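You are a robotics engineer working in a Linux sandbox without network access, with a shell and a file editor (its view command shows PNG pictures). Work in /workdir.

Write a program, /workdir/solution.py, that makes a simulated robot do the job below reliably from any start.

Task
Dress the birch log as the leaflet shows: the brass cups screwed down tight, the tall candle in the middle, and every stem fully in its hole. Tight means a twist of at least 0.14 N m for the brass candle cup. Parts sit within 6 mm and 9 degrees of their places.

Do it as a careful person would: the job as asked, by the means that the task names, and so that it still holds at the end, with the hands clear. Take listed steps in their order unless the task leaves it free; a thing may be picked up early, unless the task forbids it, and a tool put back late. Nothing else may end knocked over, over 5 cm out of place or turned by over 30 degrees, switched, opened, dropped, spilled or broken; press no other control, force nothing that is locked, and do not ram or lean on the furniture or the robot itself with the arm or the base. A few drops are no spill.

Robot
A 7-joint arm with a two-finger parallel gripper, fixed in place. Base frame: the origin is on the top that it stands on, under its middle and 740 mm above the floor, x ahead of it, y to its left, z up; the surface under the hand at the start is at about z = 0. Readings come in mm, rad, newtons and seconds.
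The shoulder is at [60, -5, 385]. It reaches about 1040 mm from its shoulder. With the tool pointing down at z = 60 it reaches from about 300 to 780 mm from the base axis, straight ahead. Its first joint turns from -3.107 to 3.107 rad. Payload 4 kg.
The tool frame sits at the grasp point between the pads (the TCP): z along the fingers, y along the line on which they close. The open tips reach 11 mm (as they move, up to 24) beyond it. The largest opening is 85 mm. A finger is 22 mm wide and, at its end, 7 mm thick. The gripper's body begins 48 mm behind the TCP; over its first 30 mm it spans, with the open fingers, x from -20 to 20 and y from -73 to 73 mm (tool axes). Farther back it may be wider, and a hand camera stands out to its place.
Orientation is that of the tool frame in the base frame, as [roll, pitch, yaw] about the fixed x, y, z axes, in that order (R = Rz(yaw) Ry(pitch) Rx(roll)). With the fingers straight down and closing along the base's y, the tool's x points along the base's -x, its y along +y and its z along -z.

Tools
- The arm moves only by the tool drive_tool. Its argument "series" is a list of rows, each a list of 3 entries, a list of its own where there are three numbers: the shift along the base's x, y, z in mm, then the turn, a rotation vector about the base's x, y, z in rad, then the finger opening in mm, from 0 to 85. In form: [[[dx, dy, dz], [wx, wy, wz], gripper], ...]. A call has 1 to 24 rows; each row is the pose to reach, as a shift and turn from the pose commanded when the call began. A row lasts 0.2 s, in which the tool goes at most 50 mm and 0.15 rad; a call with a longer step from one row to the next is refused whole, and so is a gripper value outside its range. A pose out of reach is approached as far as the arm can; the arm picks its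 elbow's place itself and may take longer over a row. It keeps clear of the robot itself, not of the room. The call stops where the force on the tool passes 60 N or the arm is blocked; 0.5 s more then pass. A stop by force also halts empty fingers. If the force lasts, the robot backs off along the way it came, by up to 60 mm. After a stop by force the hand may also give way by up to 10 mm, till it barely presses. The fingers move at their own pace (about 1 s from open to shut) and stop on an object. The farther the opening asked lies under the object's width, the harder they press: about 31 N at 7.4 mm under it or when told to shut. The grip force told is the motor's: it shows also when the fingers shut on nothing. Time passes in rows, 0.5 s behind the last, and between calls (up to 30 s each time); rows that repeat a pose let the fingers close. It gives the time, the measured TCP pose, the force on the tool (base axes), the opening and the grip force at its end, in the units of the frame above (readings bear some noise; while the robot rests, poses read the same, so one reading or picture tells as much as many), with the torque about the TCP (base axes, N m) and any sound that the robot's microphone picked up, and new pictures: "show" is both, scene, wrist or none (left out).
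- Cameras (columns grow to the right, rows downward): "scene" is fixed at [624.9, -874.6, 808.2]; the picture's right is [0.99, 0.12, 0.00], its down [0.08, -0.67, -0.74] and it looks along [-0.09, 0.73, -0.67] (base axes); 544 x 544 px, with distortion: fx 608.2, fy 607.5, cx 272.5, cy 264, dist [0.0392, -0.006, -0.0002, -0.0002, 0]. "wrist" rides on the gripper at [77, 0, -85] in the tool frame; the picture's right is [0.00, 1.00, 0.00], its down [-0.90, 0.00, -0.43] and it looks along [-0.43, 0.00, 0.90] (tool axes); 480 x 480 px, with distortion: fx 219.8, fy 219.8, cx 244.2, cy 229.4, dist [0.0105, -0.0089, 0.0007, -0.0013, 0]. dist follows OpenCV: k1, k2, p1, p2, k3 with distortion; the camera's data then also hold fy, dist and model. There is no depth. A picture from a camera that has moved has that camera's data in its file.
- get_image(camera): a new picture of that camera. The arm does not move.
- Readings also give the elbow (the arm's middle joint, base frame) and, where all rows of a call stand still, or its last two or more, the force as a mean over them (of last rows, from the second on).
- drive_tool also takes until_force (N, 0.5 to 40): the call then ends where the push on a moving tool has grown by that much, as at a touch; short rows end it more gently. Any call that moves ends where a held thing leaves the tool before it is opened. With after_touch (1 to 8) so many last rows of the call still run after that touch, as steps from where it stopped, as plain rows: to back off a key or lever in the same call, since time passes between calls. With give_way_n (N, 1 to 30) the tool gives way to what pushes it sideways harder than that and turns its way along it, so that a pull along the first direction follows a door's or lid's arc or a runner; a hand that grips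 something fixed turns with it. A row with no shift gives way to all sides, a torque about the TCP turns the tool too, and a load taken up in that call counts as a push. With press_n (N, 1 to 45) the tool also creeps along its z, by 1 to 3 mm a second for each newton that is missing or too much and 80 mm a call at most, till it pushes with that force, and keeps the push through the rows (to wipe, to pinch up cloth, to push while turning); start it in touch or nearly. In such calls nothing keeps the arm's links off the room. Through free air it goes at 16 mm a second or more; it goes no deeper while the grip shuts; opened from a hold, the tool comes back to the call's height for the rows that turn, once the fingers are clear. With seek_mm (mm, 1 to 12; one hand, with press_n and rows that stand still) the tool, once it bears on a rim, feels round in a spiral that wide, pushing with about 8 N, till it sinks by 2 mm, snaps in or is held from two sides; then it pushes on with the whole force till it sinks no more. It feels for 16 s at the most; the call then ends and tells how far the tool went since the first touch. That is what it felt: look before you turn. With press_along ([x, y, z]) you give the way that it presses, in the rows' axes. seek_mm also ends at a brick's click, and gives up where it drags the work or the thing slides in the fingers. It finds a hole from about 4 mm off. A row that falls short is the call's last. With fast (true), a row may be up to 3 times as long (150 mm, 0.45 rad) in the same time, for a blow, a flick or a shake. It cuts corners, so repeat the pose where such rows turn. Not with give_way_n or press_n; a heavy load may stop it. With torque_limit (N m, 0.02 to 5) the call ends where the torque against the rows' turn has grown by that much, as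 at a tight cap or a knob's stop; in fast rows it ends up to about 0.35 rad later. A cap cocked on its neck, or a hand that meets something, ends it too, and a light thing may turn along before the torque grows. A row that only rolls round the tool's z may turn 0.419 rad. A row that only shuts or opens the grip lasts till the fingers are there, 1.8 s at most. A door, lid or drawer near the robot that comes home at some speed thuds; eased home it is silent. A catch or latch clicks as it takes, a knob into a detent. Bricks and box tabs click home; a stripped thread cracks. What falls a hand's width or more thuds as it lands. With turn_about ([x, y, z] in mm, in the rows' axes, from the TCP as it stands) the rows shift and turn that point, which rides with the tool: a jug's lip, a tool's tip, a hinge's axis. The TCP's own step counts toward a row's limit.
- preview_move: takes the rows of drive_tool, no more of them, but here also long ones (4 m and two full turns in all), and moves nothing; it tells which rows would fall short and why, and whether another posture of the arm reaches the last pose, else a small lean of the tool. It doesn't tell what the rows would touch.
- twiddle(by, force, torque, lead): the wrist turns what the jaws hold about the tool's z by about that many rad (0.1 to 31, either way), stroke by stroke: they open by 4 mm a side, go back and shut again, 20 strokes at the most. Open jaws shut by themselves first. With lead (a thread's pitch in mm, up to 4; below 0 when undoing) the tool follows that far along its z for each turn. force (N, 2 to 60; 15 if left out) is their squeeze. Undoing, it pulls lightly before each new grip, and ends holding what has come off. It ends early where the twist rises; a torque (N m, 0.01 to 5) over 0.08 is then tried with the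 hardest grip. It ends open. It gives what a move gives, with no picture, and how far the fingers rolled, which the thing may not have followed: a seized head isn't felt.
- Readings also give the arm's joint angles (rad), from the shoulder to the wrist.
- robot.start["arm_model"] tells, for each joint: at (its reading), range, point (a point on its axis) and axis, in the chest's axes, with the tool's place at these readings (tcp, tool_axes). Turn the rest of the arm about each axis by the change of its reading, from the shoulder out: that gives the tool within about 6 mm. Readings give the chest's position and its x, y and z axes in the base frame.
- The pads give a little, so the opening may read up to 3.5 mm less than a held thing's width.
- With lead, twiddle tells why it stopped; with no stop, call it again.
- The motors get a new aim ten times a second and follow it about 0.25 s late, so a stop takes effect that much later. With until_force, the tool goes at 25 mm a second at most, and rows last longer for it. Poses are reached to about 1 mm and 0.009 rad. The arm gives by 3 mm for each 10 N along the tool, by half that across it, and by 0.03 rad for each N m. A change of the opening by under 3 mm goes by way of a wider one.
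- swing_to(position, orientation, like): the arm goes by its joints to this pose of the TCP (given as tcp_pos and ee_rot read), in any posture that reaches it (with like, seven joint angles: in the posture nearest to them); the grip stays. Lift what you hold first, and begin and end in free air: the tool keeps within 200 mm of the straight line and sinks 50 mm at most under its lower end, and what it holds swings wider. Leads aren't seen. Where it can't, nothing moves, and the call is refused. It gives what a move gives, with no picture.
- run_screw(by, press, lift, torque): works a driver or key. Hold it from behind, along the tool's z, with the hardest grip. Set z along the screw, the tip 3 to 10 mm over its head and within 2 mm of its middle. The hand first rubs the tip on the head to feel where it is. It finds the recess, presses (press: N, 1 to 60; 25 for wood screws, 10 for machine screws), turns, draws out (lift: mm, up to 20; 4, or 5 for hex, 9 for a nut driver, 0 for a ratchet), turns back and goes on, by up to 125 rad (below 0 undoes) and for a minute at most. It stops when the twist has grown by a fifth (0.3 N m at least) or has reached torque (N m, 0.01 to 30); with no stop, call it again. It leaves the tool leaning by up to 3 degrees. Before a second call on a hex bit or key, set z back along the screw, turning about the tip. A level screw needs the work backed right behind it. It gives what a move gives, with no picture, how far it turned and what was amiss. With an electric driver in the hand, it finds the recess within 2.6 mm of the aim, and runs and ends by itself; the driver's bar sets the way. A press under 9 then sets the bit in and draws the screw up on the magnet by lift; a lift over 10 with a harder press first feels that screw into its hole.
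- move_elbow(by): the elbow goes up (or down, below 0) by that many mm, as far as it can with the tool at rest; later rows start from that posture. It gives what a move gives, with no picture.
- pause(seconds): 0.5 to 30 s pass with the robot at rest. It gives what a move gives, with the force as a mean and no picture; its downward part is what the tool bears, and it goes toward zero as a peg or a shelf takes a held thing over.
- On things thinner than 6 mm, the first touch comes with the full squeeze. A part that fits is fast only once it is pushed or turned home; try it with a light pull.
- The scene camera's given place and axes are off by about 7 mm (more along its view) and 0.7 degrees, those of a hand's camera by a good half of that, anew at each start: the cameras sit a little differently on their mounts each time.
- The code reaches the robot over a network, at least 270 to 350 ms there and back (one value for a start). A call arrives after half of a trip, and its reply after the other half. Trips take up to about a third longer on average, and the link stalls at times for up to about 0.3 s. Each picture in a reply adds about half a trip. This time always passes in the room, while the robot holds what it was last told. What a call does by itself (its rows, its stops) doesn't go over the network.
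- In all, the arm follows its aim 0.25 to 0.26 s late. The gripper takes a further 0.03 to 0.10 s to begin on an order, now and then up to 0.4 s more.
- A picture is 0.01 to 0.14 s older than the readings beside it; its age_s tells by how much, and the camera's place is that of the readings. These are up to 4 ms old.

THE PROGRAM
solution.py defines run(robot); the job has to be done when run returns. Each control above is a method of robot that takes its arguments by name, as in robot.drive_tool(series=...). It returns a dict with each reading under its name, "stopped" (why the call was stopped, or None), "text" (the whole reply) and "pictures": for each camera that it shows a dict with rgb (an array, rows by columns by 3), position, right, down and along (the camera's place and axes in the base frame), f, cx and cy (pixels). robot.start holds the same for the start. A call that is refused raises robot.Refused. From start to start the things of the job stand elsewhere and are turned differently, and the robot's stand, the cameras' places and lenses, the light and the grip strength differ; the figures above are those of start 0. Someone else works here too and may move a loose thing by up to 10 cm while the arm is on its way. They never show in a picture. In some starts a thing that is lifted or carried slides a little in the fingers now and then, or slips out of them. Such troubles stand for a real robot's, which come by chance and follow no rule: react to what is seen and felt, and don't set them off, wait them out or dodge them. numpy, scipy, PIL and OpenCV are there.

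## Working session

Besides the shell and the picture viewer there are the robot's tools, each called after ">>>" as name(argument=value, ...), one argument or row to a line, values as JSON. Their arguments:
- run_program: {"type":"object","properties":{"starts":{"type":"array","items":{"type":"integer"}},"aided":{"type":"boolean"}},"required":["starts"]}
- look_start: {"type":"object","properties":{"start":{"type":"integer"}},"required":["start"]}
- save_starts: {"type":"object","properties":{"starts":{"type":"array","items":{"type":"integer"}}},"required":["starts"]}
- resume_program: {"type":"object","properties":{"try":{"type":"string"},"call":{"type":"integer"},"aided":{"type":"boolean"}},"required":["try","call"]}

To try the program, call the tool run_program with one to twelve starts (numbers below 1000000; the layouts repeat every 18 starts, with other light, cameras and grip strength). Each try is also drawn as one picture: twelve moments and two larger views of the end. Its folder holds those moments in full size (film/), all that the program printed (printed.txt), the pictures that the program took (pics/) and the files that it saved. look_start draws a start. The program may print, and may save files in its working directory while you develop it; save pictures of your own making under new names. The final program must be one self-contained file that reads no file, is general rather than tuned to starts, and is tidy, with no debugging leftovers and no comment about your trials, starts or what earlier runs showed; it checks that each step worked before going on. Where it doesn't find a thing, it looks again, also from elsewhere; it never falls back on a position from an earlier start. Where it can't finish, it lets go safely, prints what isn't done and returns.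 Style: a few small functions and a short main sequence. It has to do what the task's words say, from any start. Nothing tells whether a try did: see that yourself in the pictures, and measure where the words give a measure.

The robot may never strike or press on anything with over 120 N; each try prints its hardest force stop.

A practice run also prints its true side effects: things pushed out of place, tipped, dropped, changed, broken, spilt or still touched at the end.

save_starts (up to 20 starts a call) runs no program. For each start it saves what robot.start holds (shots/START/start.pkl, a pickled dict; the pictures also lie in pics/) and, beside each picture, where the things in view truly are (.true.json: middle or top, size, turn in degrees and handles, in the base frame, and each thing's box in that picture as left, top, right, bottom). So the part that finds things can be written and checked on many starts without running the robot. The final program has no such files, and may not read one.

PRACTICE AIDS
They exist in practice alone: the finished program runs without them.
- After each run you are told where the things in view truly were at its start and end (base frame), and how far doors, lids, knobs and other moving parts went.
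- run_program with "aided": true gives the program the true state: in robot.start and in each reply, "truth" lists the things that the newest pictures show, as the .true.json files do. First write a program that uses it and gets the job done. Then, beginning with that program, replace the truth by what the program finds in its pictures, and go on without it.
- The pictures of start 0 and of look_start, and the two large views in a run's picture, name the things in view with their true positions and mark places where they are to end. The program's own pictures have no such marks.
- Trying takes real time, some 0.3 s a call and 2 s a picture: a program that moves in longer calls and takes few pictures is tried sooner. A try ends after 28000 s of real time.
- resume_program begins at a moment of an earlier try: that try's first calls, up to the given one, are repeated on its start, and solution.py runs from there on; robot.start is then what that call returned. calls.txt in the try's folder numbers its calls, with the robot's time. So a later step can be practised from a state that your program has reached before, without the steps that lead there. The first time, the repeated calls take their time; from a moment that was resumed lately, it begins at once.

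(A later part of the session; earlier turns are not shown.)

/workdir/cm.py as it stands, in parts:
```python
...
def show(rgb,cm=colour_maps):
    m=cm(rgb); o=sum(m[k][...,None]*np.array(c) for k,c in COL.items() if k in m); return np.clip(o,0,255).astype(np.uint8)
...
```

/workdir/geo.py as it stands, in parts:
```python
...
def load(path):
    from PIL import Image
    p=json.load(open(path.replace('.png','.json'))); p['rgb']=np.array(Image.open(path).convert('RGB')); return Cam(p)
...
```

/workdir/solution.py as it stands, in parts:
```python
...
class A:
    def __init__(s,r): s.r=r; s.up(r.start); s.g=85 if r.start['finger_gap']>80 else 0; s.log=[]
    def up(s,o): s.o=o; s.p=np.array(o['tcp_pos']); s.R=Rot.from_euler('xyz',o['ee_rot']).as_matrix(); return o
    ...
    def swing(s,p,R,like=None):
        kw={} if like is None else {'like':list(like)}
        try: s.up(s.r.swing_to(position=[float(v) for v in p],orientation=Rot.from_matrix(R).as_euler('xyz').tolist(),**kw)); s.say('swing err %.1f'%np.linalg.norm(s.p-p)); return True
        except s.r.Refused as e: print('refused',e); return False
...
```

View /workdir/v/a.png

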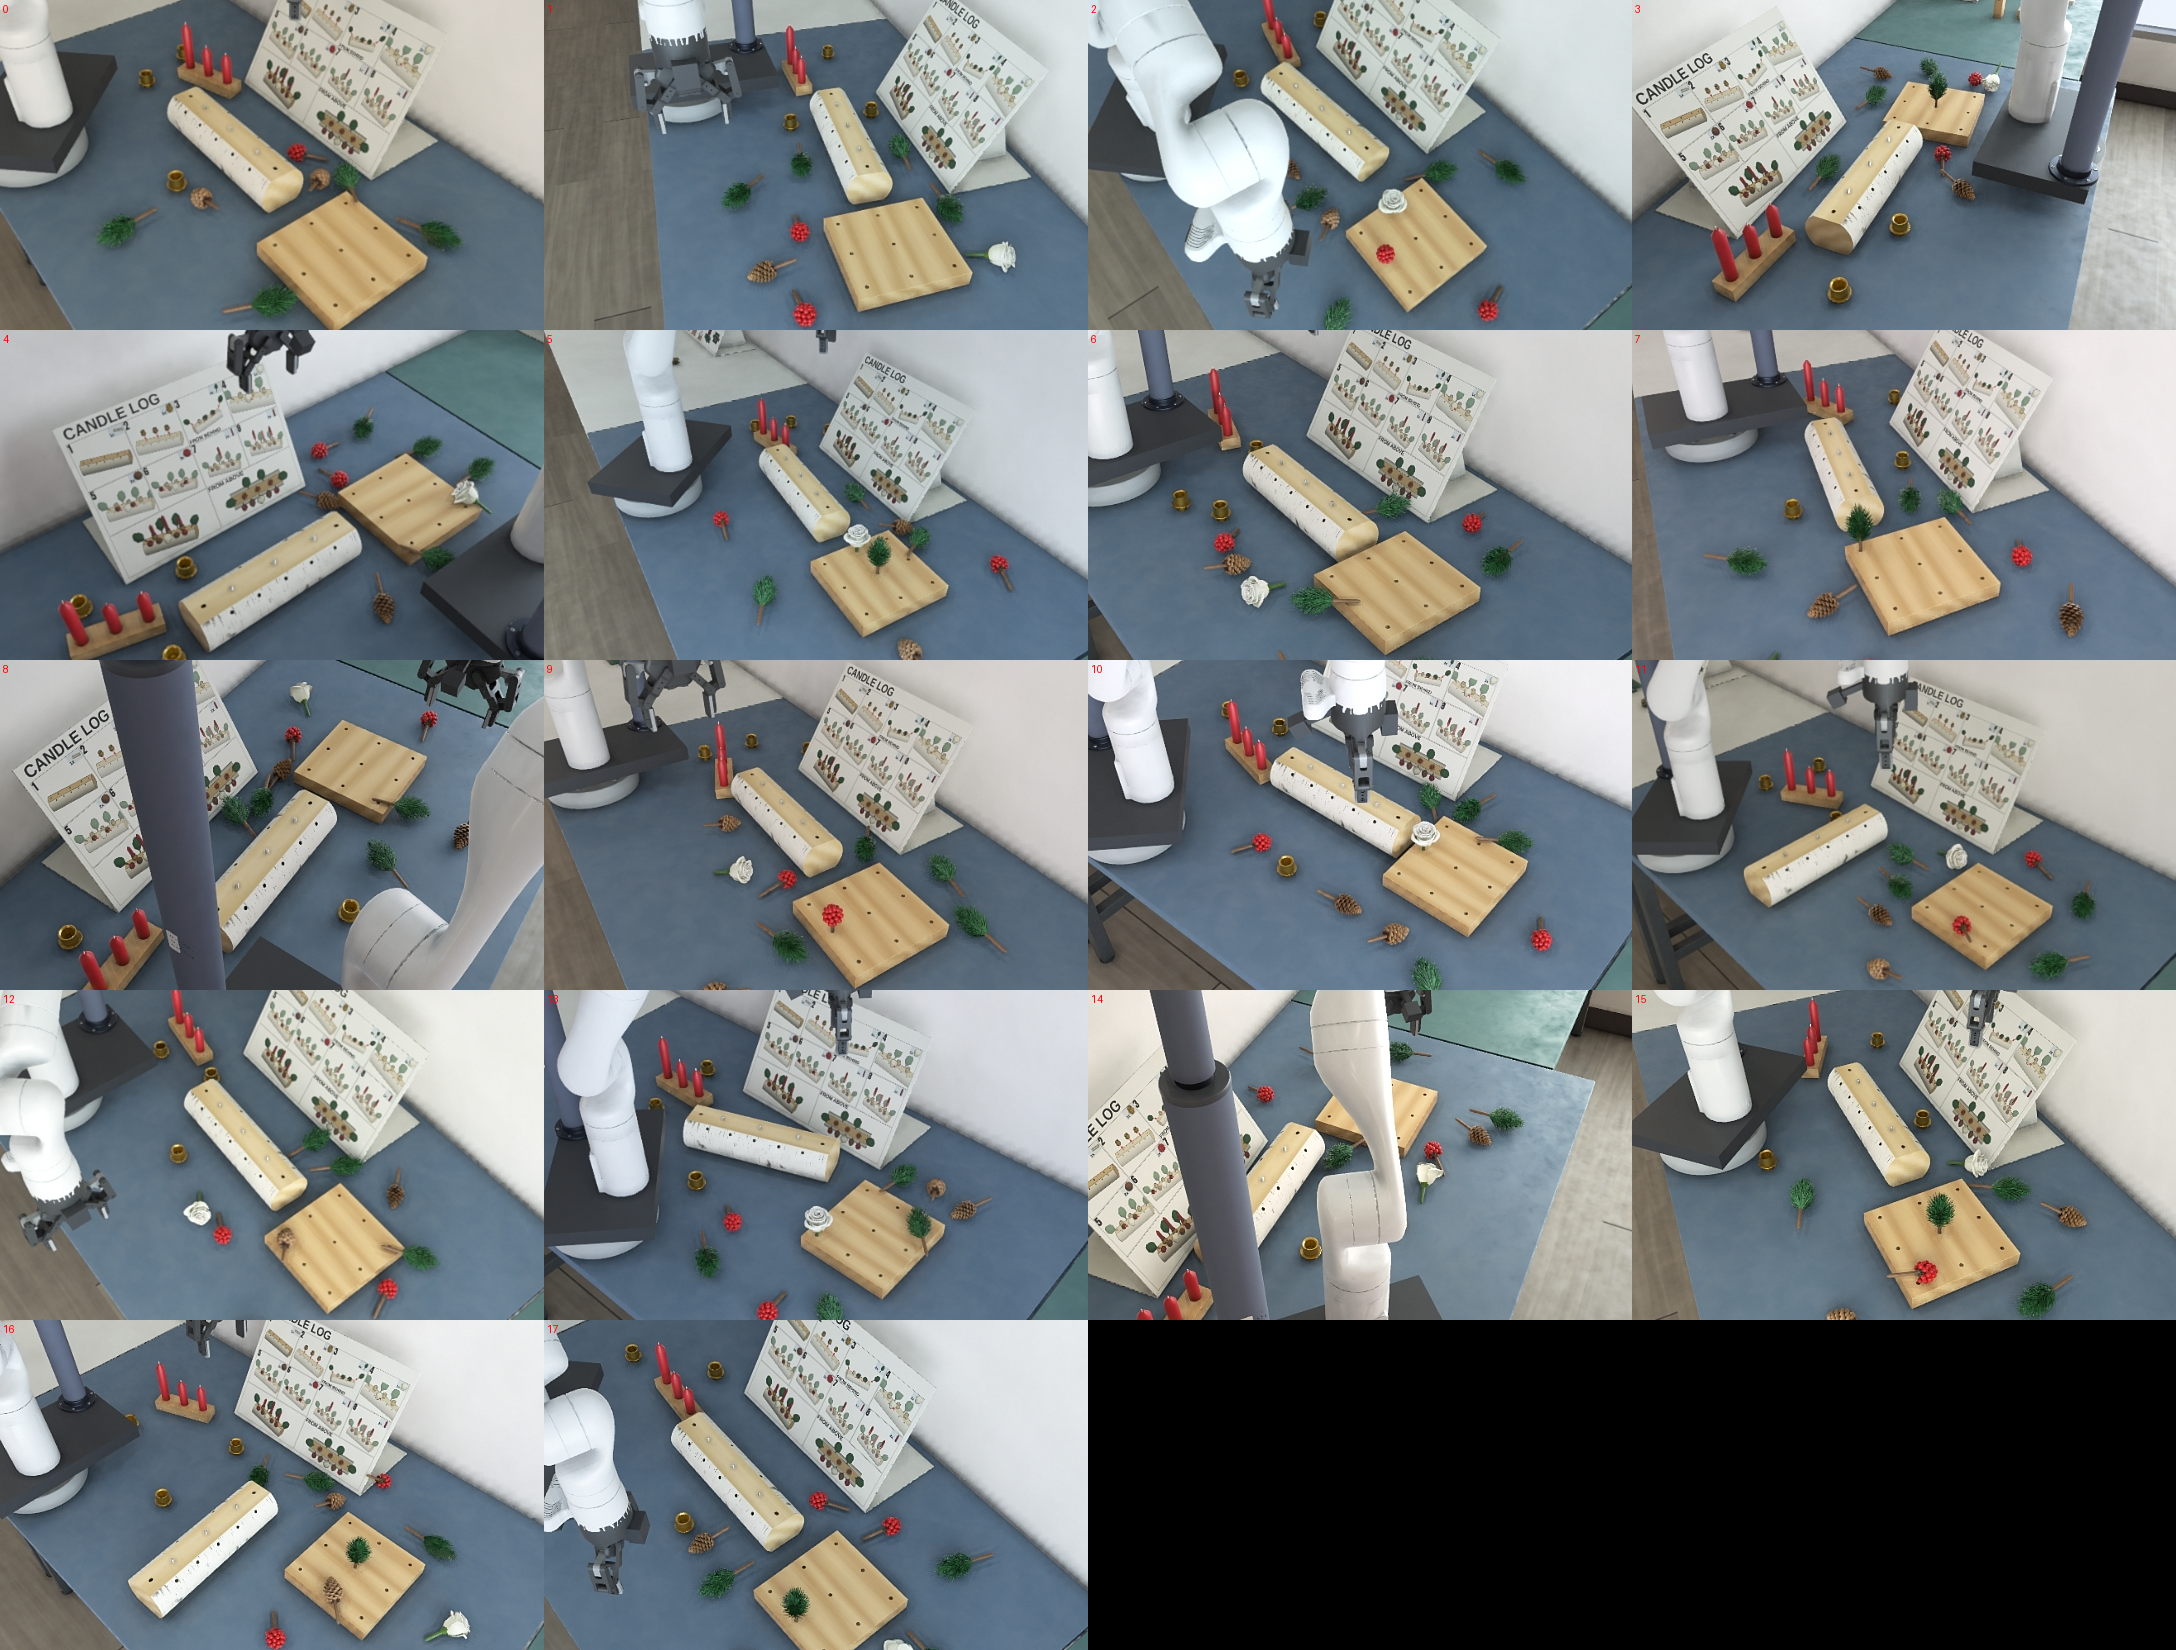

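```bash
cd /workdir; rm -f v/a.png; python3 cm.py runs/006_start0/pics/047_wrist.png runs/006_start0/pics/069_wrist.png runs/007_start7/pics/015_wrist.png $(ls runs/007_start2/pics/*wrist.png | tail -1)
```

```text
(no output)
```

View /workdir/v/a.png

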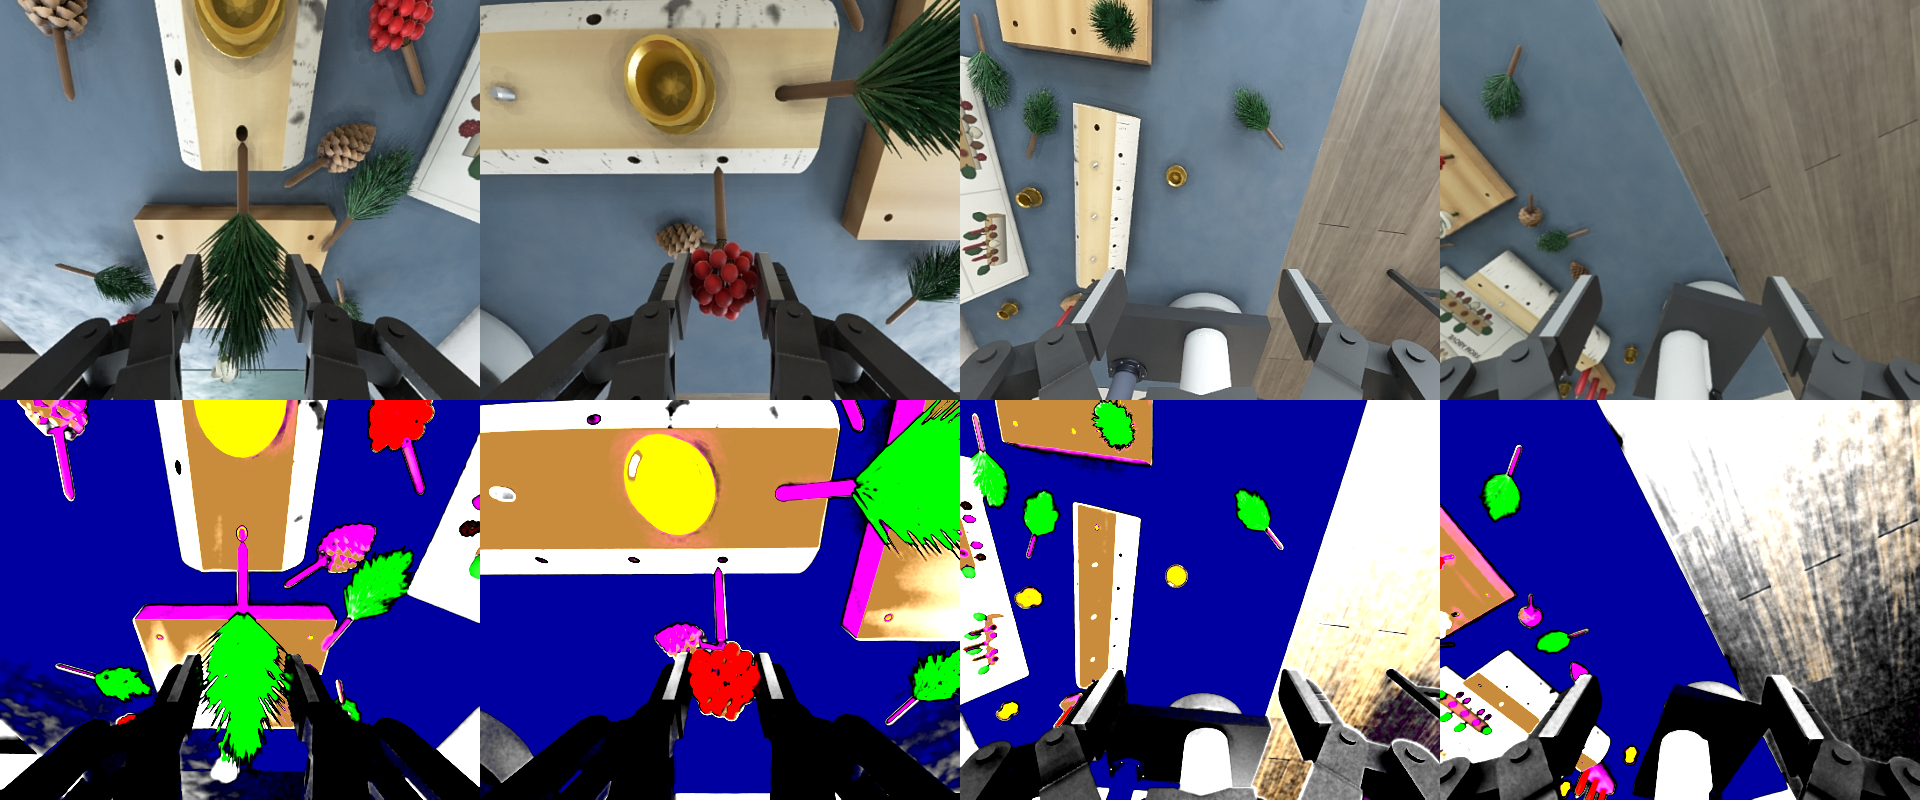

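```bash
mkdir -p /workdir/src; cd /workdir
cat > src/p0_shapes.py <<'E'
"""Dress the birch log as the leaflet shows. Lengths are in mm, in the base frame unless noted."""
from dataclasses import dataclass

import cv2
import numpy as np
from scipy import ndimage
from scipy.optimize import least_squares
from scipy.spatial.transform import Rotation

X, Y, Z = np.eye(3)
RANDOM = np.random.default_rng(0)


class Failed(Exception):
    """A step did not work."""


# ---------------------------------------------------------------- geometry

def norm(v):
    return np.linalg.norm(v, axis=-1)


def dot(a, b):
    return (a * b).sum(-1, keepdims=True)


def unit(v):
    return v / (norm(v)[..., None] + 1e-9)


def turn(axis, angle):
    """Rotation matrices about one axis, for any array of angles."""
    vectors = np.multiply.outer(angle, axis)
    return Rotation.from_rotvec(vectors.reshape(-1, 3)).as_matrix().reshape(*vectors.shape, 3)


def frame(z, hint):
    """The frame with this z whose x is nearest to the hint."""
    x = unit(hint - z * (z @ hint) + 1e-6 * np.cross(z, [1, 2, 3]))
    return np.array([x, np.cross(z, x), z]).T


def leaning(degrees, towards):
    return np.cos(np.radians(degrees)) * Z + np.sin(np.radians(degrees)) * towards


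def placed(pose, points):
    """Points of a thing that stands at pose (x, y, yaw), in the base frame."""
    pose = np.asarray(pose)
    return points @ turn(Z, -pose[..., 2]) + (pose * [1, 1, 0])[..., None, :]


def local(pose, points):
    return (points - pose * [1, 1, 0]) @ turn(Z, pose[2])


# ---------------------------------------------------------------- the things

@dataclass
class Shape:
    """A part that is round about its axis. Stations count from the end that goes in first."""
    colour: str
    profile: list       # (station, radius) of the body
    stem: str           # colour of the stem, which reaches up to the body
    middle: float       # station where it is gripped
    width: float        # width there
    rest: tuple         # tilt in degrees and height of the tip when it is left on the table


STEM_RADIUS = 3.25
SHAPES = {
    'cup': Shape('brass', [(0, 14), (6, 19), (9, 19), (10, 14.7), (34, 14.7)], '', 25, 30, (0, 0)),
    'tall candle': Shape('red', [(0, 10.3), (120, 10.3), (130, 5)], '', 100, 21, (0, 0)),
    'short candle': Shape('red', [(0, 10.3), (80, 10.3), (90, 5)], '', 66, 21, (0, 0)),
    'pine': Shape('green', [(46, 4), (55, 12), (67, 21), (80, 24), (95, 22), (115, 10), (121, 2)],
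                  'brown', 80, 49, (89, 23)),
    'berry': Shape('red', [(48, 4), (52, 12), (58, 16.7), (66, 18.5), (74, 16.7), (80, 12), (84, 4)],
                   'brown', 66, 37, (77, 3)),
    'cone': Shape('brown', [(40, 12), (48, 17), (57, 19), (70, 17), (84, 10), (91, 2)],
                  'brown', 59, 38, (108, 36)),
    'rose': Shape('white', [(42, 12), (48, 19), (56, 23), (70, 25), (80, 23), (85, 12)],
                  'green', 62, 48, (72, 3)),
}

LOG_TOP, LOG_HALF, FLAT_HALF, LOG_RADIUS, LOG_AXIS = 75.2, 165, 26.5, 48, 35
HOLE_DEPTH, STUD_TOP, CUP_SEAT = 28, 85, 76
HOLDER_HALF, HOLDER_TOP = 101, 32
LEAFLET_HALF, LEAFLET_TOP, LEAFLET_DEEP, LEAFLET_LEAN = 210, 266, 190, 35


@dataclass(eq=False)
class Part:
    kind: str
    tip: np.ndarray
    axis: np.ndarray

    @property
    def shape(self):
        return SHAPES[self.kind]

    @property
    def middle(self):
        return self.tip + self.shape.middle * self.axis

    def moved(self, shift, rot=np.eye(3)):
        return Part(self.kind, shift + rot @ self.tip, rot @ self.axis)

    def seen_from(self, position, rot):
        return self.moved(-rot.T @ position, rot.T)


def seat(kind, mouth, axis=Z):
    return Part(kind, np.array(mouth, float), axis)


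# The leaflet's steps in their order. Each seat is the mouth and axis of a hole, stud or cup, in
# the log's frame: x runs along the log and the five front holes face -y.
SEATS = (
    [seat('cup', (x, 0, STUD_TOP)) for x in (0, -88, 88)]
    + [seat('pine', (142 * side, 0, LOG_TOP), leaning(40, side * X)) for side in (-1, 1)]
    + [seat('pine', (x, 30.7, 71.9), leaning(40, Y)) for x in (-50, 50)]
    + [seat(kind, (x, -33.8, 69.1), leaning(45, -Y)) for kind, x in
       [('rose', 0), ('cone', -56), ('cone', 56), ('berry', -110), ('berry', 110)]]
    + [seat(kind, (x, 0, CUP_SEAT + 34)) for kind, x in
       [('tall candle', 0), ('short candle', -88), ('short candle', 88)]])
HOLES = [s for s in SEATS if s.shape.stem]


def on_log(log, part):
    return part.moved(log * [1, 1, 0], turn(Z, log[2]))


# ---------------------------------------------------------------- the hand

CAMERA = np.array([77.0, 0, -85])


def finger_reach(gap):
    """How far the fingertips stand beyond the TCP."""
    return np.sqrt(57.5 ** 2 - (gap / 2 - 5.5) ** 2) - 33


def finger_blocks(gap):
    """The fingers and the palm as blocks of eight corners in the tool frame, from the tips back."""
    end, y = finger_reach(gap), gap / 2
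    cuts = [(end, y, y + 7.7, 11), (end - 6, y, y + 7.7, 11), (end - 7, y, y + 13.7, 11),
            (end - 37, y, y + 13.7, 11), (end - 45, y, y + 31, 13.5),
            (-48, min(y + 5, 30), max(y + 31, 52), 19), (-49, 0, max(y + 31, 52), 19),
            (-68, 0, max(y + 28, 63), 19), (-98, 0, max(y + 22, 42), 19)]
    return np.array([[(sx * half, side * edge, z) for z, *edges, half in pair for edge in edges for sx in (-1, 1)]
                     for pair in zip(cuts, cuts[1:]) for side in (-1, 1)])
E
cat > src/p1_vision.py <<'E'


# ---------------------------------------------------------------- pictures

def ramp(x, low, high):
    return np.clip((x - low) / (high - low), 0, 1)


def colour_maps(rgb):
    """How much each pixel looks like each material, from 0 to 1."""
    rgb = cv2.GaussianBlur(rgb.astype(np.float32), (0, 0), 0.6)
    r, b = (np.log((rgb[..., k] + 6) / (rgb[..., 1] + 6)) for k in (0, 2))
    light = rgb.max(2)
    red = ramp(r, 0.45, 0.8)
    brass = ramp(-b - r, 0.1, 0.3) * ramp(-b, 0.35, 0.55) * ramp(r, 0.0, 0.1)
    plain = (1 - red) * (1 - brass)
    return {'red': red, 'brass': brass,
            'green': ramp(-r, 0.08, 0.22) * ramp(-b, 0.03, 0.22),
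            'brown': ramp(r - b, 0.0, 0.35) * ramp(r, -0.02, 0.17) * ramp(-light, -185, -135) * plain,
            'wood': ramp(r - b, 0.1, 0.22) * ramp(light, 110, 140) * ramp(r, -0.05, 0) * plain,
            'white': ramp(light, 80, 115) * ramp(r - b, -0.16, -0.04) * ramp(b - r, -0.26, -0.16),
            'table': ramp(b - r, 0.1, 0.2) * ramp(b, 0, 0.04) * ramp(light, 35, 50)}


def tool_pose(reading):
    return np.array(reading['tcp_pos']), Rotation.from_euler('xyz', reading['ee_rot']).as_matrix()


class View:
    """A picture from the hand camera. mount is the camera's shift and turn from its given place."""

    def __init__(self, reading, mount):
        self.reading, self.picture = reading, reading['pictures']['wrist']
        self.maps = colour_maps(self.picture['rgb'])
        position, rot = tool_pose(reading)
        self.given = np.array(self.picture['position']), Rotation.from_matrix(
            [self.picture[k] for k in ('right', 'down', 'along')]).as_matrix()
        self.place, self.axes = self.pose(mount)
        hand = np.zeros(self.picture['rgb'].shape[:2], np.uint8)
        for block in finger_blocks(reading['finger_gap'])[:-2]:
            corners = self.project(position + block @ rot.T, flat=True).clip(-2000, 2000)
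            cv2.fillConvexPoly(hand, cv2.convexHull(corners.astype(np.int32)), 1)
        hand[400:] = 1
        margin = 5 if mount.any() else 41
        self.maps['clear'] = 1 - cv2.dilate(hand, np.ones((margin, margin))).astype(np.float32)

    def pose(self, mount):
        place, axes = self.given
        return place + mount[:3] @ axes, Rotation.from_rotvec(-mount[3:]).as_matrix() @ axes

    def project(self, points, mount=None, flat=False):
        """Pixels of base-frame points; those out of sight land outside the picture."""
        place, axes = (self.place, self.axes) if mount is None else self.pose(mount)
        lens, q = self.picture, (points - place) @ axes.T
        depth = np.maximum(q[..., 2], 1e-3)
        x, y = q[..., 0] / depth, q[..., 1] / depth
        if not flat:
            k1, k2, p1, p2, k3 = lens['dist']
            rr = np.minimum(x * x + y * y, 3)
            radial = 1 + rr * (k1 + rr * (k2 + rr * k3))
            x, y = (x * radial + 2 * p1 * x * y + p2 * (rr + 2 * x * x),
                    y * radial + p1 * (rr + 2 * y * y) + 2 * p2 * x * y)
        pixels = np.stack([lens['f'] * x + lens['cx'], lens['fy'] * y + lens['cy']], -1)
        return pixels if flat else np.where(q[..., 2:] > 30, pixels, -99.0)

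    def sample(self, name, pixels):
        grid = np.ascontiguousarray(pixels.clip(-99, 999), np.float32).reshape(len(pixels), -1, 2)
        return cv2.remap(self.maps[name], grid, None, cv2.INTER_LINEAR).reshape(pixels.shape[:-1])

    def contrast(self, colour, points, outward, reaches, inner=np.inf):
        """How sharply the colour ends at each outline point, and whether the point can be seen."""
        pixels = self.project(points)
        step = self.project(points + outward) - pixels
        seen = self.sample('clear', pixels + reaches[-1] * step) * self.sample('clear', pixels - reaches[-1] * step)
        edge = sum(self.sample(colour, pixels - np.minimum(r, inner)[..., None] * step)
                   - self.sample(colour, pixels + r * step) for r in reaches)
        return seen * edge / len(reaches), seen


def search(score, spread, rounds=18, count=160):
    """The offset with the highest score, by sampling ever closer round the best ones."""
    mean, cover = np.zeros(len(spread)), np.diag(np.square(spread))
    for _ in range(rounds):
        trials = RANDOM.multivariate_normal(mean, cover, count)
        best = trials[np.argsort(-score(trials))[:count // 8]]
        cover = 0.3 * cover + 0.7 * (best - mean).T @ (best - mean) / len(best)
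        mean = best.mean(0)
    return mean


# ---------------------------------------------------------------- fitting parts

def outline_groups(shape):
    """Outline points as groups of (colour, discs, angles): each is the discs' farthest point that way."""
    def shaft(radius, first, last):
        stations = np.repeat(np.linspace(first, last, 7), 2)
        return np.stack([stations, np.full(14, radius)], -1)[:, None], np.radians([90, -90] * 7)

    def cap(discs, degrees):
        return np.array(discs, float)[None], np.radians(degrees)

    body = shape.profile
    if shape.stem:
        return [(shape.colour, *cap(body, np.linspace(-150, 150, 21))),
                (shape.stem, *shaft(STEM_RADIUS, 6, min(body[0][0] - 8, 40))),
                (shape.stem, *cap([(0.5, 1), (4.5, STEM_RADIUS)], [135, 158, 180, 202, 225]))]
    if body[1][0] - body[0][0] > 30:
        return [(shape.colour, *shaft(body[0][1], 25, body[1][0] - 5)),
                (shape.colour, *cap(body[:1], np.linspace(110, 250, 8))),
                (shape.colour, *cap(body[1:], np.linspace(-70, 70, 8)))]
    return [(shape.colour, *cap(body, np.arange(0, 360, 12)))]


def outline(discs, angles, tips, axes, eye):
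    """Points on the outline of a stack of discs as seen from eye, and the outward direction there."""
    stations, radii = np.broadcast_to(discs, (len(angles), *discs.shape[1:])).transpose(2, 0, 1)
    tips, axes, rows = tips[:, None], axes[:, None], np.arange(len(angles))
    sight = unit(tips + stations.mean(1)[:, None] * axes - eye)
    across = unit(np.cross(axes, sight))
    outward = np.cos(angles)[:, None] * np.cross(sight, across) + np.sin(angles)[:, None] * across
    for _ in range(2):
        along = dot(outward, axes)
        radial = outward - along * axes
        widest = np.argmax(stations * along + radii * norm(radial)[..., None], -1)
        points = tips + stations[rows, widest, None] * axes + radii[rows, widest, None] * unit(radial)
        sight = unit(points - eye)
        outward = unit(outward - dot(outward, sight) * sight)
    return points, outward


def evidence(kind, tips, axes, view, reaches):
    """Summed outline contrast of many poses of a part in one view, and the points in sight."""
    total = count = 0
    for colour, discs, angles in outline_groups(SHAPES[kind]):
        points, outward = outline(discs, angles, tips, axes, view.place)
        edge, seen = view.contrast(colour, points, outward, reaches, discs[..., 1].max())
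        total, count = total + edge.sum(1), count + seen.sum(1)
    return total, count


def likeness(part, views):
    """How well the pictures that show it best agree with this pose of a part, from 0 to 1."""
    results = [evidence(part.kind, part.tip[None], part.axis[None], view, (2.5, 4.0)) for view in views]
    return float(np.mean(sorted(total[0] / max(count[0], 22) for total, count in results)[-2:]))


def fit(part, views, slack, tilt, axes=None, stiffness=0.0, stages=((2.5, 5.0), (0.7, 1.5, 3.0))):
    """The pose near that of part which suits the pictures best.

    slack and tilt tell how far off it may be along and about the given axes; stiffness is the
    price of using that freedom.
    """
    axes = frame(part.axis, X) if axes is None else axes
    spread = np.r_[np.broadcast_to(slack, 3), np.broadcast_to(tilt, 3)] + 1e-6
    weights = [200 / max(norm(part.middle - view.place), 150) for view in views]

    def poses(offsets):
        axis = unit(part.axis + np.cross(offsets[:, 3:] @ axes.T, part.axis))
        return part.middle + offsets[:, :3] @ axes.T - part.shape.middle * axis, axis

    def score(offsets, reaches):
        return (sum(w * evidence(part.kind, *poses(offsets), view, reaches)[0] for w, view in zip(weights, views))
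                - stiffness * np.log1p(np.square(offsets / spread)).sum(1))

    best = np.zeros(6)
    for stage, reaches in enumerate(stages):
        best = best + search(lambda trials: score(best + trials, reaches), spread / 3 ** stage, 12)
    return Part(part.kind, *(v[0] for v in poses(best[None])))


def sphere_of_directions(count):
    height, angle = np.linspace(1, -1, count), 2.4 * np.arange(count)
    return np.stack([np.sqrt(1 - height ** 2) * f(angle) for f in (np.cos, np.sin)] + [height], -1)


def recognise(kind, centre, views):
    """The best pose of a part of this kind whose body is about at centre, and its likeness."""
    shape = SHAPES[kind]
    views = [view for view in views if view.sample('clear', view.project(centre[None, None]))[0, 0] > 0.5]
    views = sorted(views, key=lambda view: norm(view.place - centre))[:4]
    if not views:
        return None, 0.0
    station = shape.middle if shape.stem else shape.profile[-1][0] / 2
    axes = np.tile(sphere_of_directions(300), (5, 1))
    tips = centre - station * axes + RANDOM.normal(0, 3, axes.shape)
    tips[:, 2] += np.maximum(0, -tips[:, 2])
    scores = sum(evidence(kind, tips, axes, view, (3.0, 6.0))[0] for view in views)
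    first = np.argmax(scores)
    second = np.argmax(np.where(axes @ axes[first] < 0.8, scores, -np.inf))
    guesses = [Part(kind, tips[k], axes[k]) for k in (first, second)]
    if not shape.stem:
        guesses.append(Part(kind, centre * [1, 1, 0] + Z * max(0, min(centre[2] - station, 8)), Z))
    parts = [fit(guess, views, 6, 0.15, stages=((2.5, 5.0),)) for guess in guesses]
    best = max(parts, key=lambda part: likeness(part, views))
    return fit(best, views, 2, 0.05, stages=((1.2, 3.0),)), likeness(best, views)


# ---------------------------------------------------------------- fitting the log

def fit_log_outline(log, views, slack):
    """The log's pose from the edges of its flat top, and how well they show."""
    along, across = np.linspace(-160, 160, 33), np.linspace(-20, 20, 8)
    points = np.array([(x, s * FLAT_HALF, LOG_TOP) for s in (-1, 1) for x in along]
                      + [(s * LOG_HALF, y, LOG_TOP) for s in (-1, 1) for y in across])
    outward = np.array([s * Y for s in (-1, 1) for _ in along] + [s * X for s in (-1, 1) for _ in across])

    def edges(poses, reaches):
        return np.sum([view.contrast('wood', placed(poses, points), placed(poses * Z, outward), reaches)
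                       for view in views], (0, 3))

    for stage, reaches in enumerate([(4.0, 9.0), (1.0, 2.5)]):
        log = log + search(lambda trials: edges(log + trials, reaches)[0] - norm(trials) / 20,
                           np.array([1, 1, 1 / 200]) * slack / 3 ** stage, 10)
    total, count = edges(log[None], (2.0, 4.0))
    return log, total[0] / max(count[0], 20)


def dark_spots(view):
    """Pixels of the middles of dark ovals on a light ground."""
    grey = view.picture['rgb'].mean(2)
    ground = ndimage.grey_closing(grey, size=(25, 25))
    labels, _ = ndimage.label((grey < 0.55 * ground) & (ground > 90))
    spots = []
    for number, box in enumerate(ndimage.find_objects(labels), 1):
        rows, columns = np.nonzero(labels[box] == number)
        if 6 < len(rows) < 500:
            oval = 4 * np.pi * np.sqrt(np.linalg.det(np.cov(columns, rows) + np.eye(2) / 12))
            if len(rows) > 0.92 * oval:
                spots.append((columns.mean() + box[1].start, rows.mean() + box[0].start))
    return np.array(spots + [(-999, -999)])


def fit_log_holes(log, views, holes, mount, mount_slack=0.0, tolerances=(4, 2)):
    """The log's pose and the camera's mount from the empty holes, and the holes that were seen."""
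    mouths, spots = np.array([h.tip for h in holes]).reshape(-1, 3), [dark_spots(view) for view in views]
    start = np.r_[log, mount]
    scale = np.r_[4, 4, 0.01, np.repeat([6, 0.012], 3) * mount_slack + 1e-9]
    offset, matches = np.zeros(9), []

    def misses(offset):
        values = start + offset * scale
        points = placed(values[:3], mouths)
        return np.concatenate([view.project(points[k], values[3:]) - spot for view, k, spot in matches] + [0.3 * offset])

    for tolerance in tolerances:
        values, matches = start + offset * scale, []
        for view, found in zip(views, spots):
            for k, point in enumerate(placed(values[:3], mouths)):
                gaps = norm(found - view.project(point, values[3:]))
                if gaps.min() * norm(point - view.place) / view.picture['f'] < tolerance:
                    matches.append((view, k, found[gaps.argmin()]))
        offset = least_squares(misses, offset, loss='soft_l1', f_scale=0.4).x
    values = start + offset * scale
    return values[:3], values[3:], [holes[k] for _, k, _ in matches]


# ---------------------------------------------------------------- reading the whole table

CELL = 5
GROUND = np.stack([*np.meshgrid(*[np.arange(-1100, 1100, CELL)] * 2, indexing='ij'), np.zeros((440, 440))], -1)


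def overhead(views, height, colours):
    """For each colour, what the views show on a level plane: colours by views by cells."""
    pixels = [view.project(GROUND + height * Z) for view in views]
    seen = np.array([view.sample('clear', p) for view, p in zip(views, pixels)])
    layers = [np.array([view.sample(colour, p) for view, p in zip(views, pixels)]) * seen for colour in colours]
    return [layer.sum(0) / (seen.sum(0) + 0.3) for layer in layers], [layer.max(0) for layer in layers]


def match(pattern, period):
    """Pose of the best match of rectangles (layer, weight, half length, y from, y to) on the ground."""
    window = GROUND[170:271, 170:271]

    def best_at(angle):
        x, y, _ = np.moveaxis(local(Z * angle, window), -1, 0)
        response = sum(cv2.filter2D(layer.astype(np.float32), -1, weight * ramp(half - abs(x), -2.5, 2.5)
                                    * ramp(np.minimum(y - low, high - y), -2.5, 2.5))
                       for layer, weight, half, low, high in pattern)
        cell = np.unravel_index(response.argmax(), response.shape)
        return response[cell], *GROUND[cell][:2], angle

    rough = max(map(best_at, np.radians(np.arange(0, period, 8))))
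    return np.array(max(map(best_at, rough[3] + np.radians(np.arange(-5, 6))))[1:])


def find_log(views):
    (wood, white), _ = overhead(views, LOG_TOP, ('wood', 'white'))
    return match([(wood, 2, LOG_HALF, -FLAT_HALF, FLAT_HALF), (wood, -1, LOG_HALF + 25, -46, 46),
                  (white * (wood < 0.5), 0.3, LOG_HALF, -44, 44)], 180)


def find_holder(views):
    (wood,), _ = overhead(views, HOLDER_TOP, ('wood',))
    inner, outer = HOLDER_HALF, HOLDER_HALF + 20
    return match([(wood, 2, inner, -inner, inner), (wood, -1, outer, -outer, outer)], 90)


def find_leaflet(views):
    """The middle of the leaflet's lower edge (it faces its -y), the wall's distance, the bare table."""
    (white, _), (_, table) = overhead(views, 0, ('white', 'table'))
    pose = match([(table, 1, LEAFLET_HALF + 30, -30, 120), (table, -3, LEAFLET_HALF, 0, 120),
                  (white, 1, LEAFLET_HALF, 0, 120), (white, -1, LEAFLET_HALF, -30, 0)], 360)
    bare = ndimage.binary_opening(table > 0.6, iterations=2)
    behind = local(pose, GROUND[bare])[:, 1]
    return pose, max(np.percentile(behind, 99.8), LEAFLET_DEEP), bare
E
cat > build.py <<'E'
import glob,sys
main=''.join(open(f).read() for f in sorted(glob.glob('/workdir/src/p*.py')))
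open('/workdir/main.py','w').write(main)
if len(sys.argv)>1:
    open('/workdir/solution.py','w').write(main+''.join('\n\n'+open(f'/workdir/src/{n}.py').read() for n in sys.argv[1:] if n!='final'))
E
cat > off.py <<'E'
import pickle,json,glob,time,numpy as np
from main import *
from PIL import Image
NAME={'brass candle cup':'cup','short candle':'short candle','tall candle':'tall candle','pine cone':'cone','berry sprig':'berry','white rose':'rose','pine sprig':'pine','birch log':'log'}
def truth(s):
    T={}
    for c in('scene','wrist'):
        for t in json.load(open(f'shots/{s%18}/pics/000_{c}.true.json'))['things']: T[(t['name'],tuple(t['centre']))]=t
    return [dict(t,kind=NAME.get(t['name'],t['name'])) for t in T.values()]
def readings(run): return [o for o in pickle.load(open(f'runs/{run}/log.pkl','rb')) if 'wrist' in o.get('pictures',{})]
def draw(view,parts,scale=1,mask=True):
    im=view.picture['rgb'].copy()
    if mask: im=(im*(0.5+0.5*view.maps['clear'][...,None])).astype(np.uint8)
    im=cv2.resize(im,None,fx=scale,fy=scale,interpolation=cv2.INTER_CUBIC)
    for p in parts:
        if isinstance(p,np.ndarray): pts=[p]
        else: pts=[outline(d,a,p.tip[None],p.axis[None],view.place)[0][0] for c,d,a in outline_groups(p.shape)]
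        for P in pts:
            for u,v in (view.project(P)+.5)*scale-.5:
                if 0<u<im.shape[1] and 0<v<im.shape[0]: cv2.circle(im,(int(round(u)),int(round(v))),1,(0,255,255),-1)
    return im
def save(ims,cols,name='v/a.png'):
    ims=list(ims); ims+=[ims[0]*0]*(-len(ims)%cols); Image.fromarray(np.vstack([np.hstack(ims[i:i+cols]) for i in range(0,len(ims),cols)])).save(name)
E
python3 build.py; cat > t1.py <<'E'
from off import *
out={}
for s in range(9):
    t0=time.time(); R=readings(f'007_start{s}'); mount=np.zeros(6); V=[View(r,mount) for r in R]
    log=find_log(V); log,q=fit_log_outline(log,V,6)
    res=[fit_log_holes(log+Z*k*np.pi,V,HOLES,mount,1.0,(12,6,3,2)) for k in (0,1)]
    log,mount,seen=max(res,key=lambda r:len(r[2])); V=[View(r,mount) for r in R]
    l2,q=fit_log_outline(log,V,6)
    T=[t for t in truth(s) if t['kind']=='log'][0]
    h=find_holder(V); lf,wall,bare=find_leaflet(V)
    print(s,[len(r[2]) for r in res],'log err',np.round(log[:2]-T['centre'][:2],1),round(np.degrees(log[2])-T['yaw'],1),'outl',np.round((l2-log)*[1,1,57],1),round(q,2),'mount',np.round(mount*[1,1,1,57,57,57],1),'holder',np.round(h*[1,1,57.3]),'leaf',np.round(lf*[1,1,57.3]),int(wall),round(time.time()-t0))
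    out[s]=dict(log=log,mount=mount,holder=h,leaflet=lf,wall=wall,bare=bare)
pickle.dump(out,open('v/t1.pkl','wb'))
E
python3 t1.py
```

```text
0 [2, 2] log err [ 7.6 -0.9] 180.8 outl [ 1.3 -0.8 -0.2] 0.61 mount [-0.  -0.6 -0.   0.  -0.   0. ] holder [ 645. -215.   45.] leaf [ 255. -415.  135.] 190 3
1 [3, 5] log err [ 1.5 -0.6] 359.9 outl [-0.3  0.1  0.1] 0.84 mount [-1.5  1.8  2.   0.2  0.   0.1] holder [655. 300.  -1.] leaf [330. 480.   1.] 212 4
2 [1, 1] log err [-0.8 -0.8] 180.8 outl [ 0.2 -1.3 -0.2] 0.44 mount [ 0.9  0.1  0.1 -0.   0.1  0. ] holder [ 605. -180.   45.] leaf [ 365. -525.  136.] 190 3
3 [2, 2] log err [-3.8 -5.5] 179.8 outl [0.4 0.  0.2] 0.82 mount [-0.1 -0.9  0.8  0.  -0.1  0.1] holder [285. -45.   5.] leaf [475. 275. 271.] 207 3
4 [0, 0] log err [-1.5 -6.4] 179.8 outl [0. 0. 0.] 0.77 mount [0. 0. 0. 0. 0. 0.] holder [295.  40.   1.] leaf [475. 375. 271.] 210 3
5 [0, 0] log err [2.2 0.7] 180.2 outl [-0. -0.  0.] 0.51 mount [0. 0. 0. 0. 0. 0.] holder [ 605. -180.   45.] leaf [ 280. -435.  135.] 190 3
6 [3, 3] log err [-0.4 -1.7] 0.3 outl [ 0.2 -0.4  0.2] 0.76 mount [ 1.5  3.3 -2.5  0.  -0.3 -0.2] holder [655. 250.   1.] leaf [325. 425.   0.] 210 4
7 [1, 2] log err [-1.7  0. ] 359.6 outl [-0.5 -0.   0.3] 0.79 mount [ 0.2  0.5 -1.5 -0.1 -0.  -0. ] holder [650. 250.  -1.] leaf [325. 430.   1.] 210 4
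8 [2, 2] log err [-2.7  4.9] 0.4 outl [-0.2 -0.5 -0. ] 0.67 mount [ 0.4 -0.1  1.9  0.   0.   0. ] holder [605. 305.   1.] leaf [275. 485.   1.] 209 4
```

```bash
cd /workdir; cat > t2.py <<'E'
from off import *
D=pickle.load(open('v/t1.pkl','rb')); ims=[]
for s in (0,2,3,6):
    R=readings(f'007_start{s}'); V=[View(r,D[s]['mount']) for r in R]
    (white,tm),(wx,table)=overhead(V,0,('white','table'))
    im=(np.stack([white,white*.7+tm*.3,table],-1)*255).astype(np.uint8)
    P=placed(D[s]['leaflet'],np.array([[-210,0,0],[210,0,0],[210,120,0],[-210,120,0.]]))
    cv2.polylines(im,[((P[:,[1,0]]+1100)/5).astype(np.int32)],True,(255,0,0)); ims.append(im)
save(ims,4)
E
rm v/a.png; python3 t2.py
```

```text
(no output)
```

View /workdir/v/a.png

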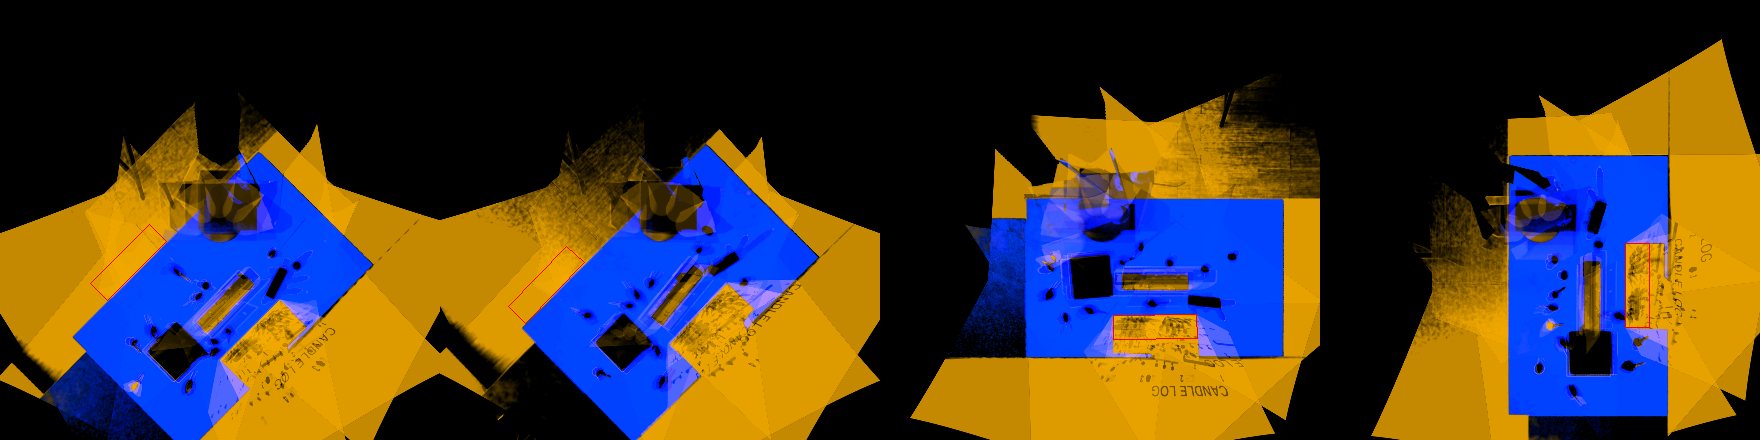

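```bash
cd /workdir; python3 - <<'E'
import re
f='src/p1_vision.py'; s=open(f).read()
s=s.replace("ramp(b, 0, 0.04) * ramp(light, 35, 50)","ramp(b, 0.02, 0.07) * ramp(light, 35, 50)")
a=s.index("def dark_spots"); b=s.index("def fit_log_holes")
s=s[:a]+'''def dark_spots(view):
    """Pixels of the middles of dark ovals on a light ground."""
    grey = view.picture['rgb'].mean(2)
    ground = ndimage.grey_closing(grey, size=(25, 25))
    dark = (1 - grey / (ground + 1)) * (ground > 80)
    labels, _ = ndimage.label(dark > 0.38)
    spots = [(-999, -999)]
    for number, box in enumerate(ndimage.find_objects(labels), 1):
        rows, columns = np.nonzero(labels[box] == number)
        weights = np.minimum(dark[box][rows, columns], 0.6) - 0.3
        if 3 < len(rows) < 500 and dark[box].max() > 0.5:
            oval = 4 * np.pi * np.sqrt(np.linalg.det(np.cov(columns, rows, bias=True) + np.eye(2) / 12))
            if len(rows) > 0.9 * oval:
                spots.append(np.average([columns + box[1].start, rows + box[0].start], 1, weights))
    return np.array(spots)


'''+s[b:]
a=s.index("def find_leaflet")
s=s[:a]+'''def find_table(views):
    """The ground cells where the table is bare, and those within its edges."""
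    _, (table,) = overhead(views, 0, ('table',))
    labels, _ = ndimage.label(ndimage.binary_opening(table > 0.6, iterations=2))
    bare = labels == np.bincount(labels[labels > 0]).argmax()
    hull = cv2.convexHull(np.argwhere(bare.T).astype(np.int32))
    return bare, cv2.fillConvexPoly(np.zeros(bare.shape, np.uint8), hull, 1) > 0


def find_leaflet(views, bare, table):
    """The middle of the leaflet's lower edge (it faces its -y), and the wall's distance behind that."""
    (white,), _ = overhead(views, 0, ('white',))
    pose = match([(bare, 1, LEAFLET_HALF + 30, -30, 120), (bare, -2, LEAFLET_HALF, 0, 120),
                  (white * table * ~bare, 1, LEAFLET_HALF, 0, 120)], 360)
    return pose, max(np.percentile(local(pose, GROUND[bare])[:, 1], 99.8), LEAFLET_DEEP)
'''
open(f,'w').write(s)
s=open('t1.py').read().replace("lf,wall,bare=find_leaflet(V)","bare,table=find_table(V); lf,wall=find_leaflet(V,bare,table)").replace("bare=bare)","bare=bare,table=table)"); open('t1.py','w').write(s)
E
python3 build.py; python3 t1.py
```

```text
0 [10, 33] log err [ 0.4 -0.3] 360.4 outl [ 0.4 -0.2  0. ] 0.8 mount [ 2.1  3.7  8.8  0.1 -0.2  0.2] holder [ 640. -215.   45.] leaf [540. 145. 315.] 201 4
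1 [12, 41] log err [-0.1 -0.2] 360.1 outl [0.  0.1 0.1] 0.87 mount [-2.6  1.3  2.3  0.   0.1 -0.1] holder [650. 300.  -1.] leaf [325. 480.   0.] 205 4
2 [9, 28] log err [-0.3  0.2] 360.4 outl [ 0.3  0.4 -0.1] 0.72 mount [ 0.4 -2.5  4.8 -0.   0.3 -0.5] holder [ 605. -180.   45.] leaf [460. 185. 317.] 240 4
3 [11, 37] log err [-1.1  0.3] 360.1 outl [0.  0.1 0.2] 0.87 mount [-2.  -2.4 -4.3  0.3  0.1 -0.1] holder [290. -45.   5.] leaf [480. 275. 271.] 210 4
4 [12, 27] log err [-0.2 -0.2] 360.0 outl [0.  0.4 0.2] 0.92 mount [-3.3 -3.3 -4.7  0.4  0.1 -0.3] holder [300.  45.   1.] leaf [480. 375. 270.] 209 4
5 [10, 29] log err [0.1 1.5] 360.2 outl [-0.4  0.5  0.1] 0.76 mount [-2.2 -0.1 -3.1 -0.4 -0.2  0.3] holder [ 605. -175.   45.] leaf [495. 180. 315.] 208 4
6 [32, 11] log err [-0.3 -1.2] 0.5 outl [ 0.  -0.2  0.1] 0.76 mount [ 1.1  3.  -3.   0.  -0.3 -0.3] holder [655. 250.   1.] leaf [325. 430.   0.] 205 4
7 [9, 32] log err [-0.4  0.3] 359.8 outl [-0.6  0.2 -0. ] 0.78 mount [ 0.4 -0.2 -2.2 -0.  -0.1  0.1] holder [650. 250.  -1.] leaf [325. 430.   1.] 210 4
8 [41, 11] log err [-0.1 -1.1] 0.0 outl [-0.3  0.2 -0. ] 0.83 mount [ 5.6  2.5  1.6 -0.2 -0.1  0.3] holder [605. 300.  -1.] leaf [275. 480.   0.] 205 3
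```

```bash
cd /workdir; cat > t3.py <<'E'
from off import *
D=pickle.load(open('v/t1.pkl','rb')); ims=[]
def ortho(s,c,z,half,res,k=None):
    R=readings(f'007_start{s}'); V=[View(r,D[s]['mount']) for r in R]
    g=np.arange(-half,half,res); G=np.stack([*np.meshgrid(g+c[0],g+c[1],indexing='ij'),np.full((len(g),)*2,z)],-1); L=[]
    for v in V:
        p=v.project(G); m=v.sample('clear',p); im=cv2.remap(v.picture['rgb'],p.astype(np.float32),None,cv2.INTER_LINEAR).astype(float); im[m<.9]=np.nan; L.append(im)
    im=np.nan_to_num(np.nanmean(L,0)); im=(255*(im/255)**.6).astype(np.uint8).copy()
    for t in np.arange(-half,half,50):
        i=int((t+half)/res); im[i,::4]=(255,0,0) if t else (0,255,0); im[::4,i]=(255,0,0) if t else (0,255,0)
    return im
import warnings; warnings.simplefilter('ignore')
ims=[ortho(0,(0,0),100,300,1.25),ortho(3,(0,0),100,300,1.25),ortho(6,(0,0),100,300,1.25),ortho(0,(311,278),28,150,.625)]
save(ims,4)
E
rm v/a.png; python3 t3.py
```

```text
(no output)
```

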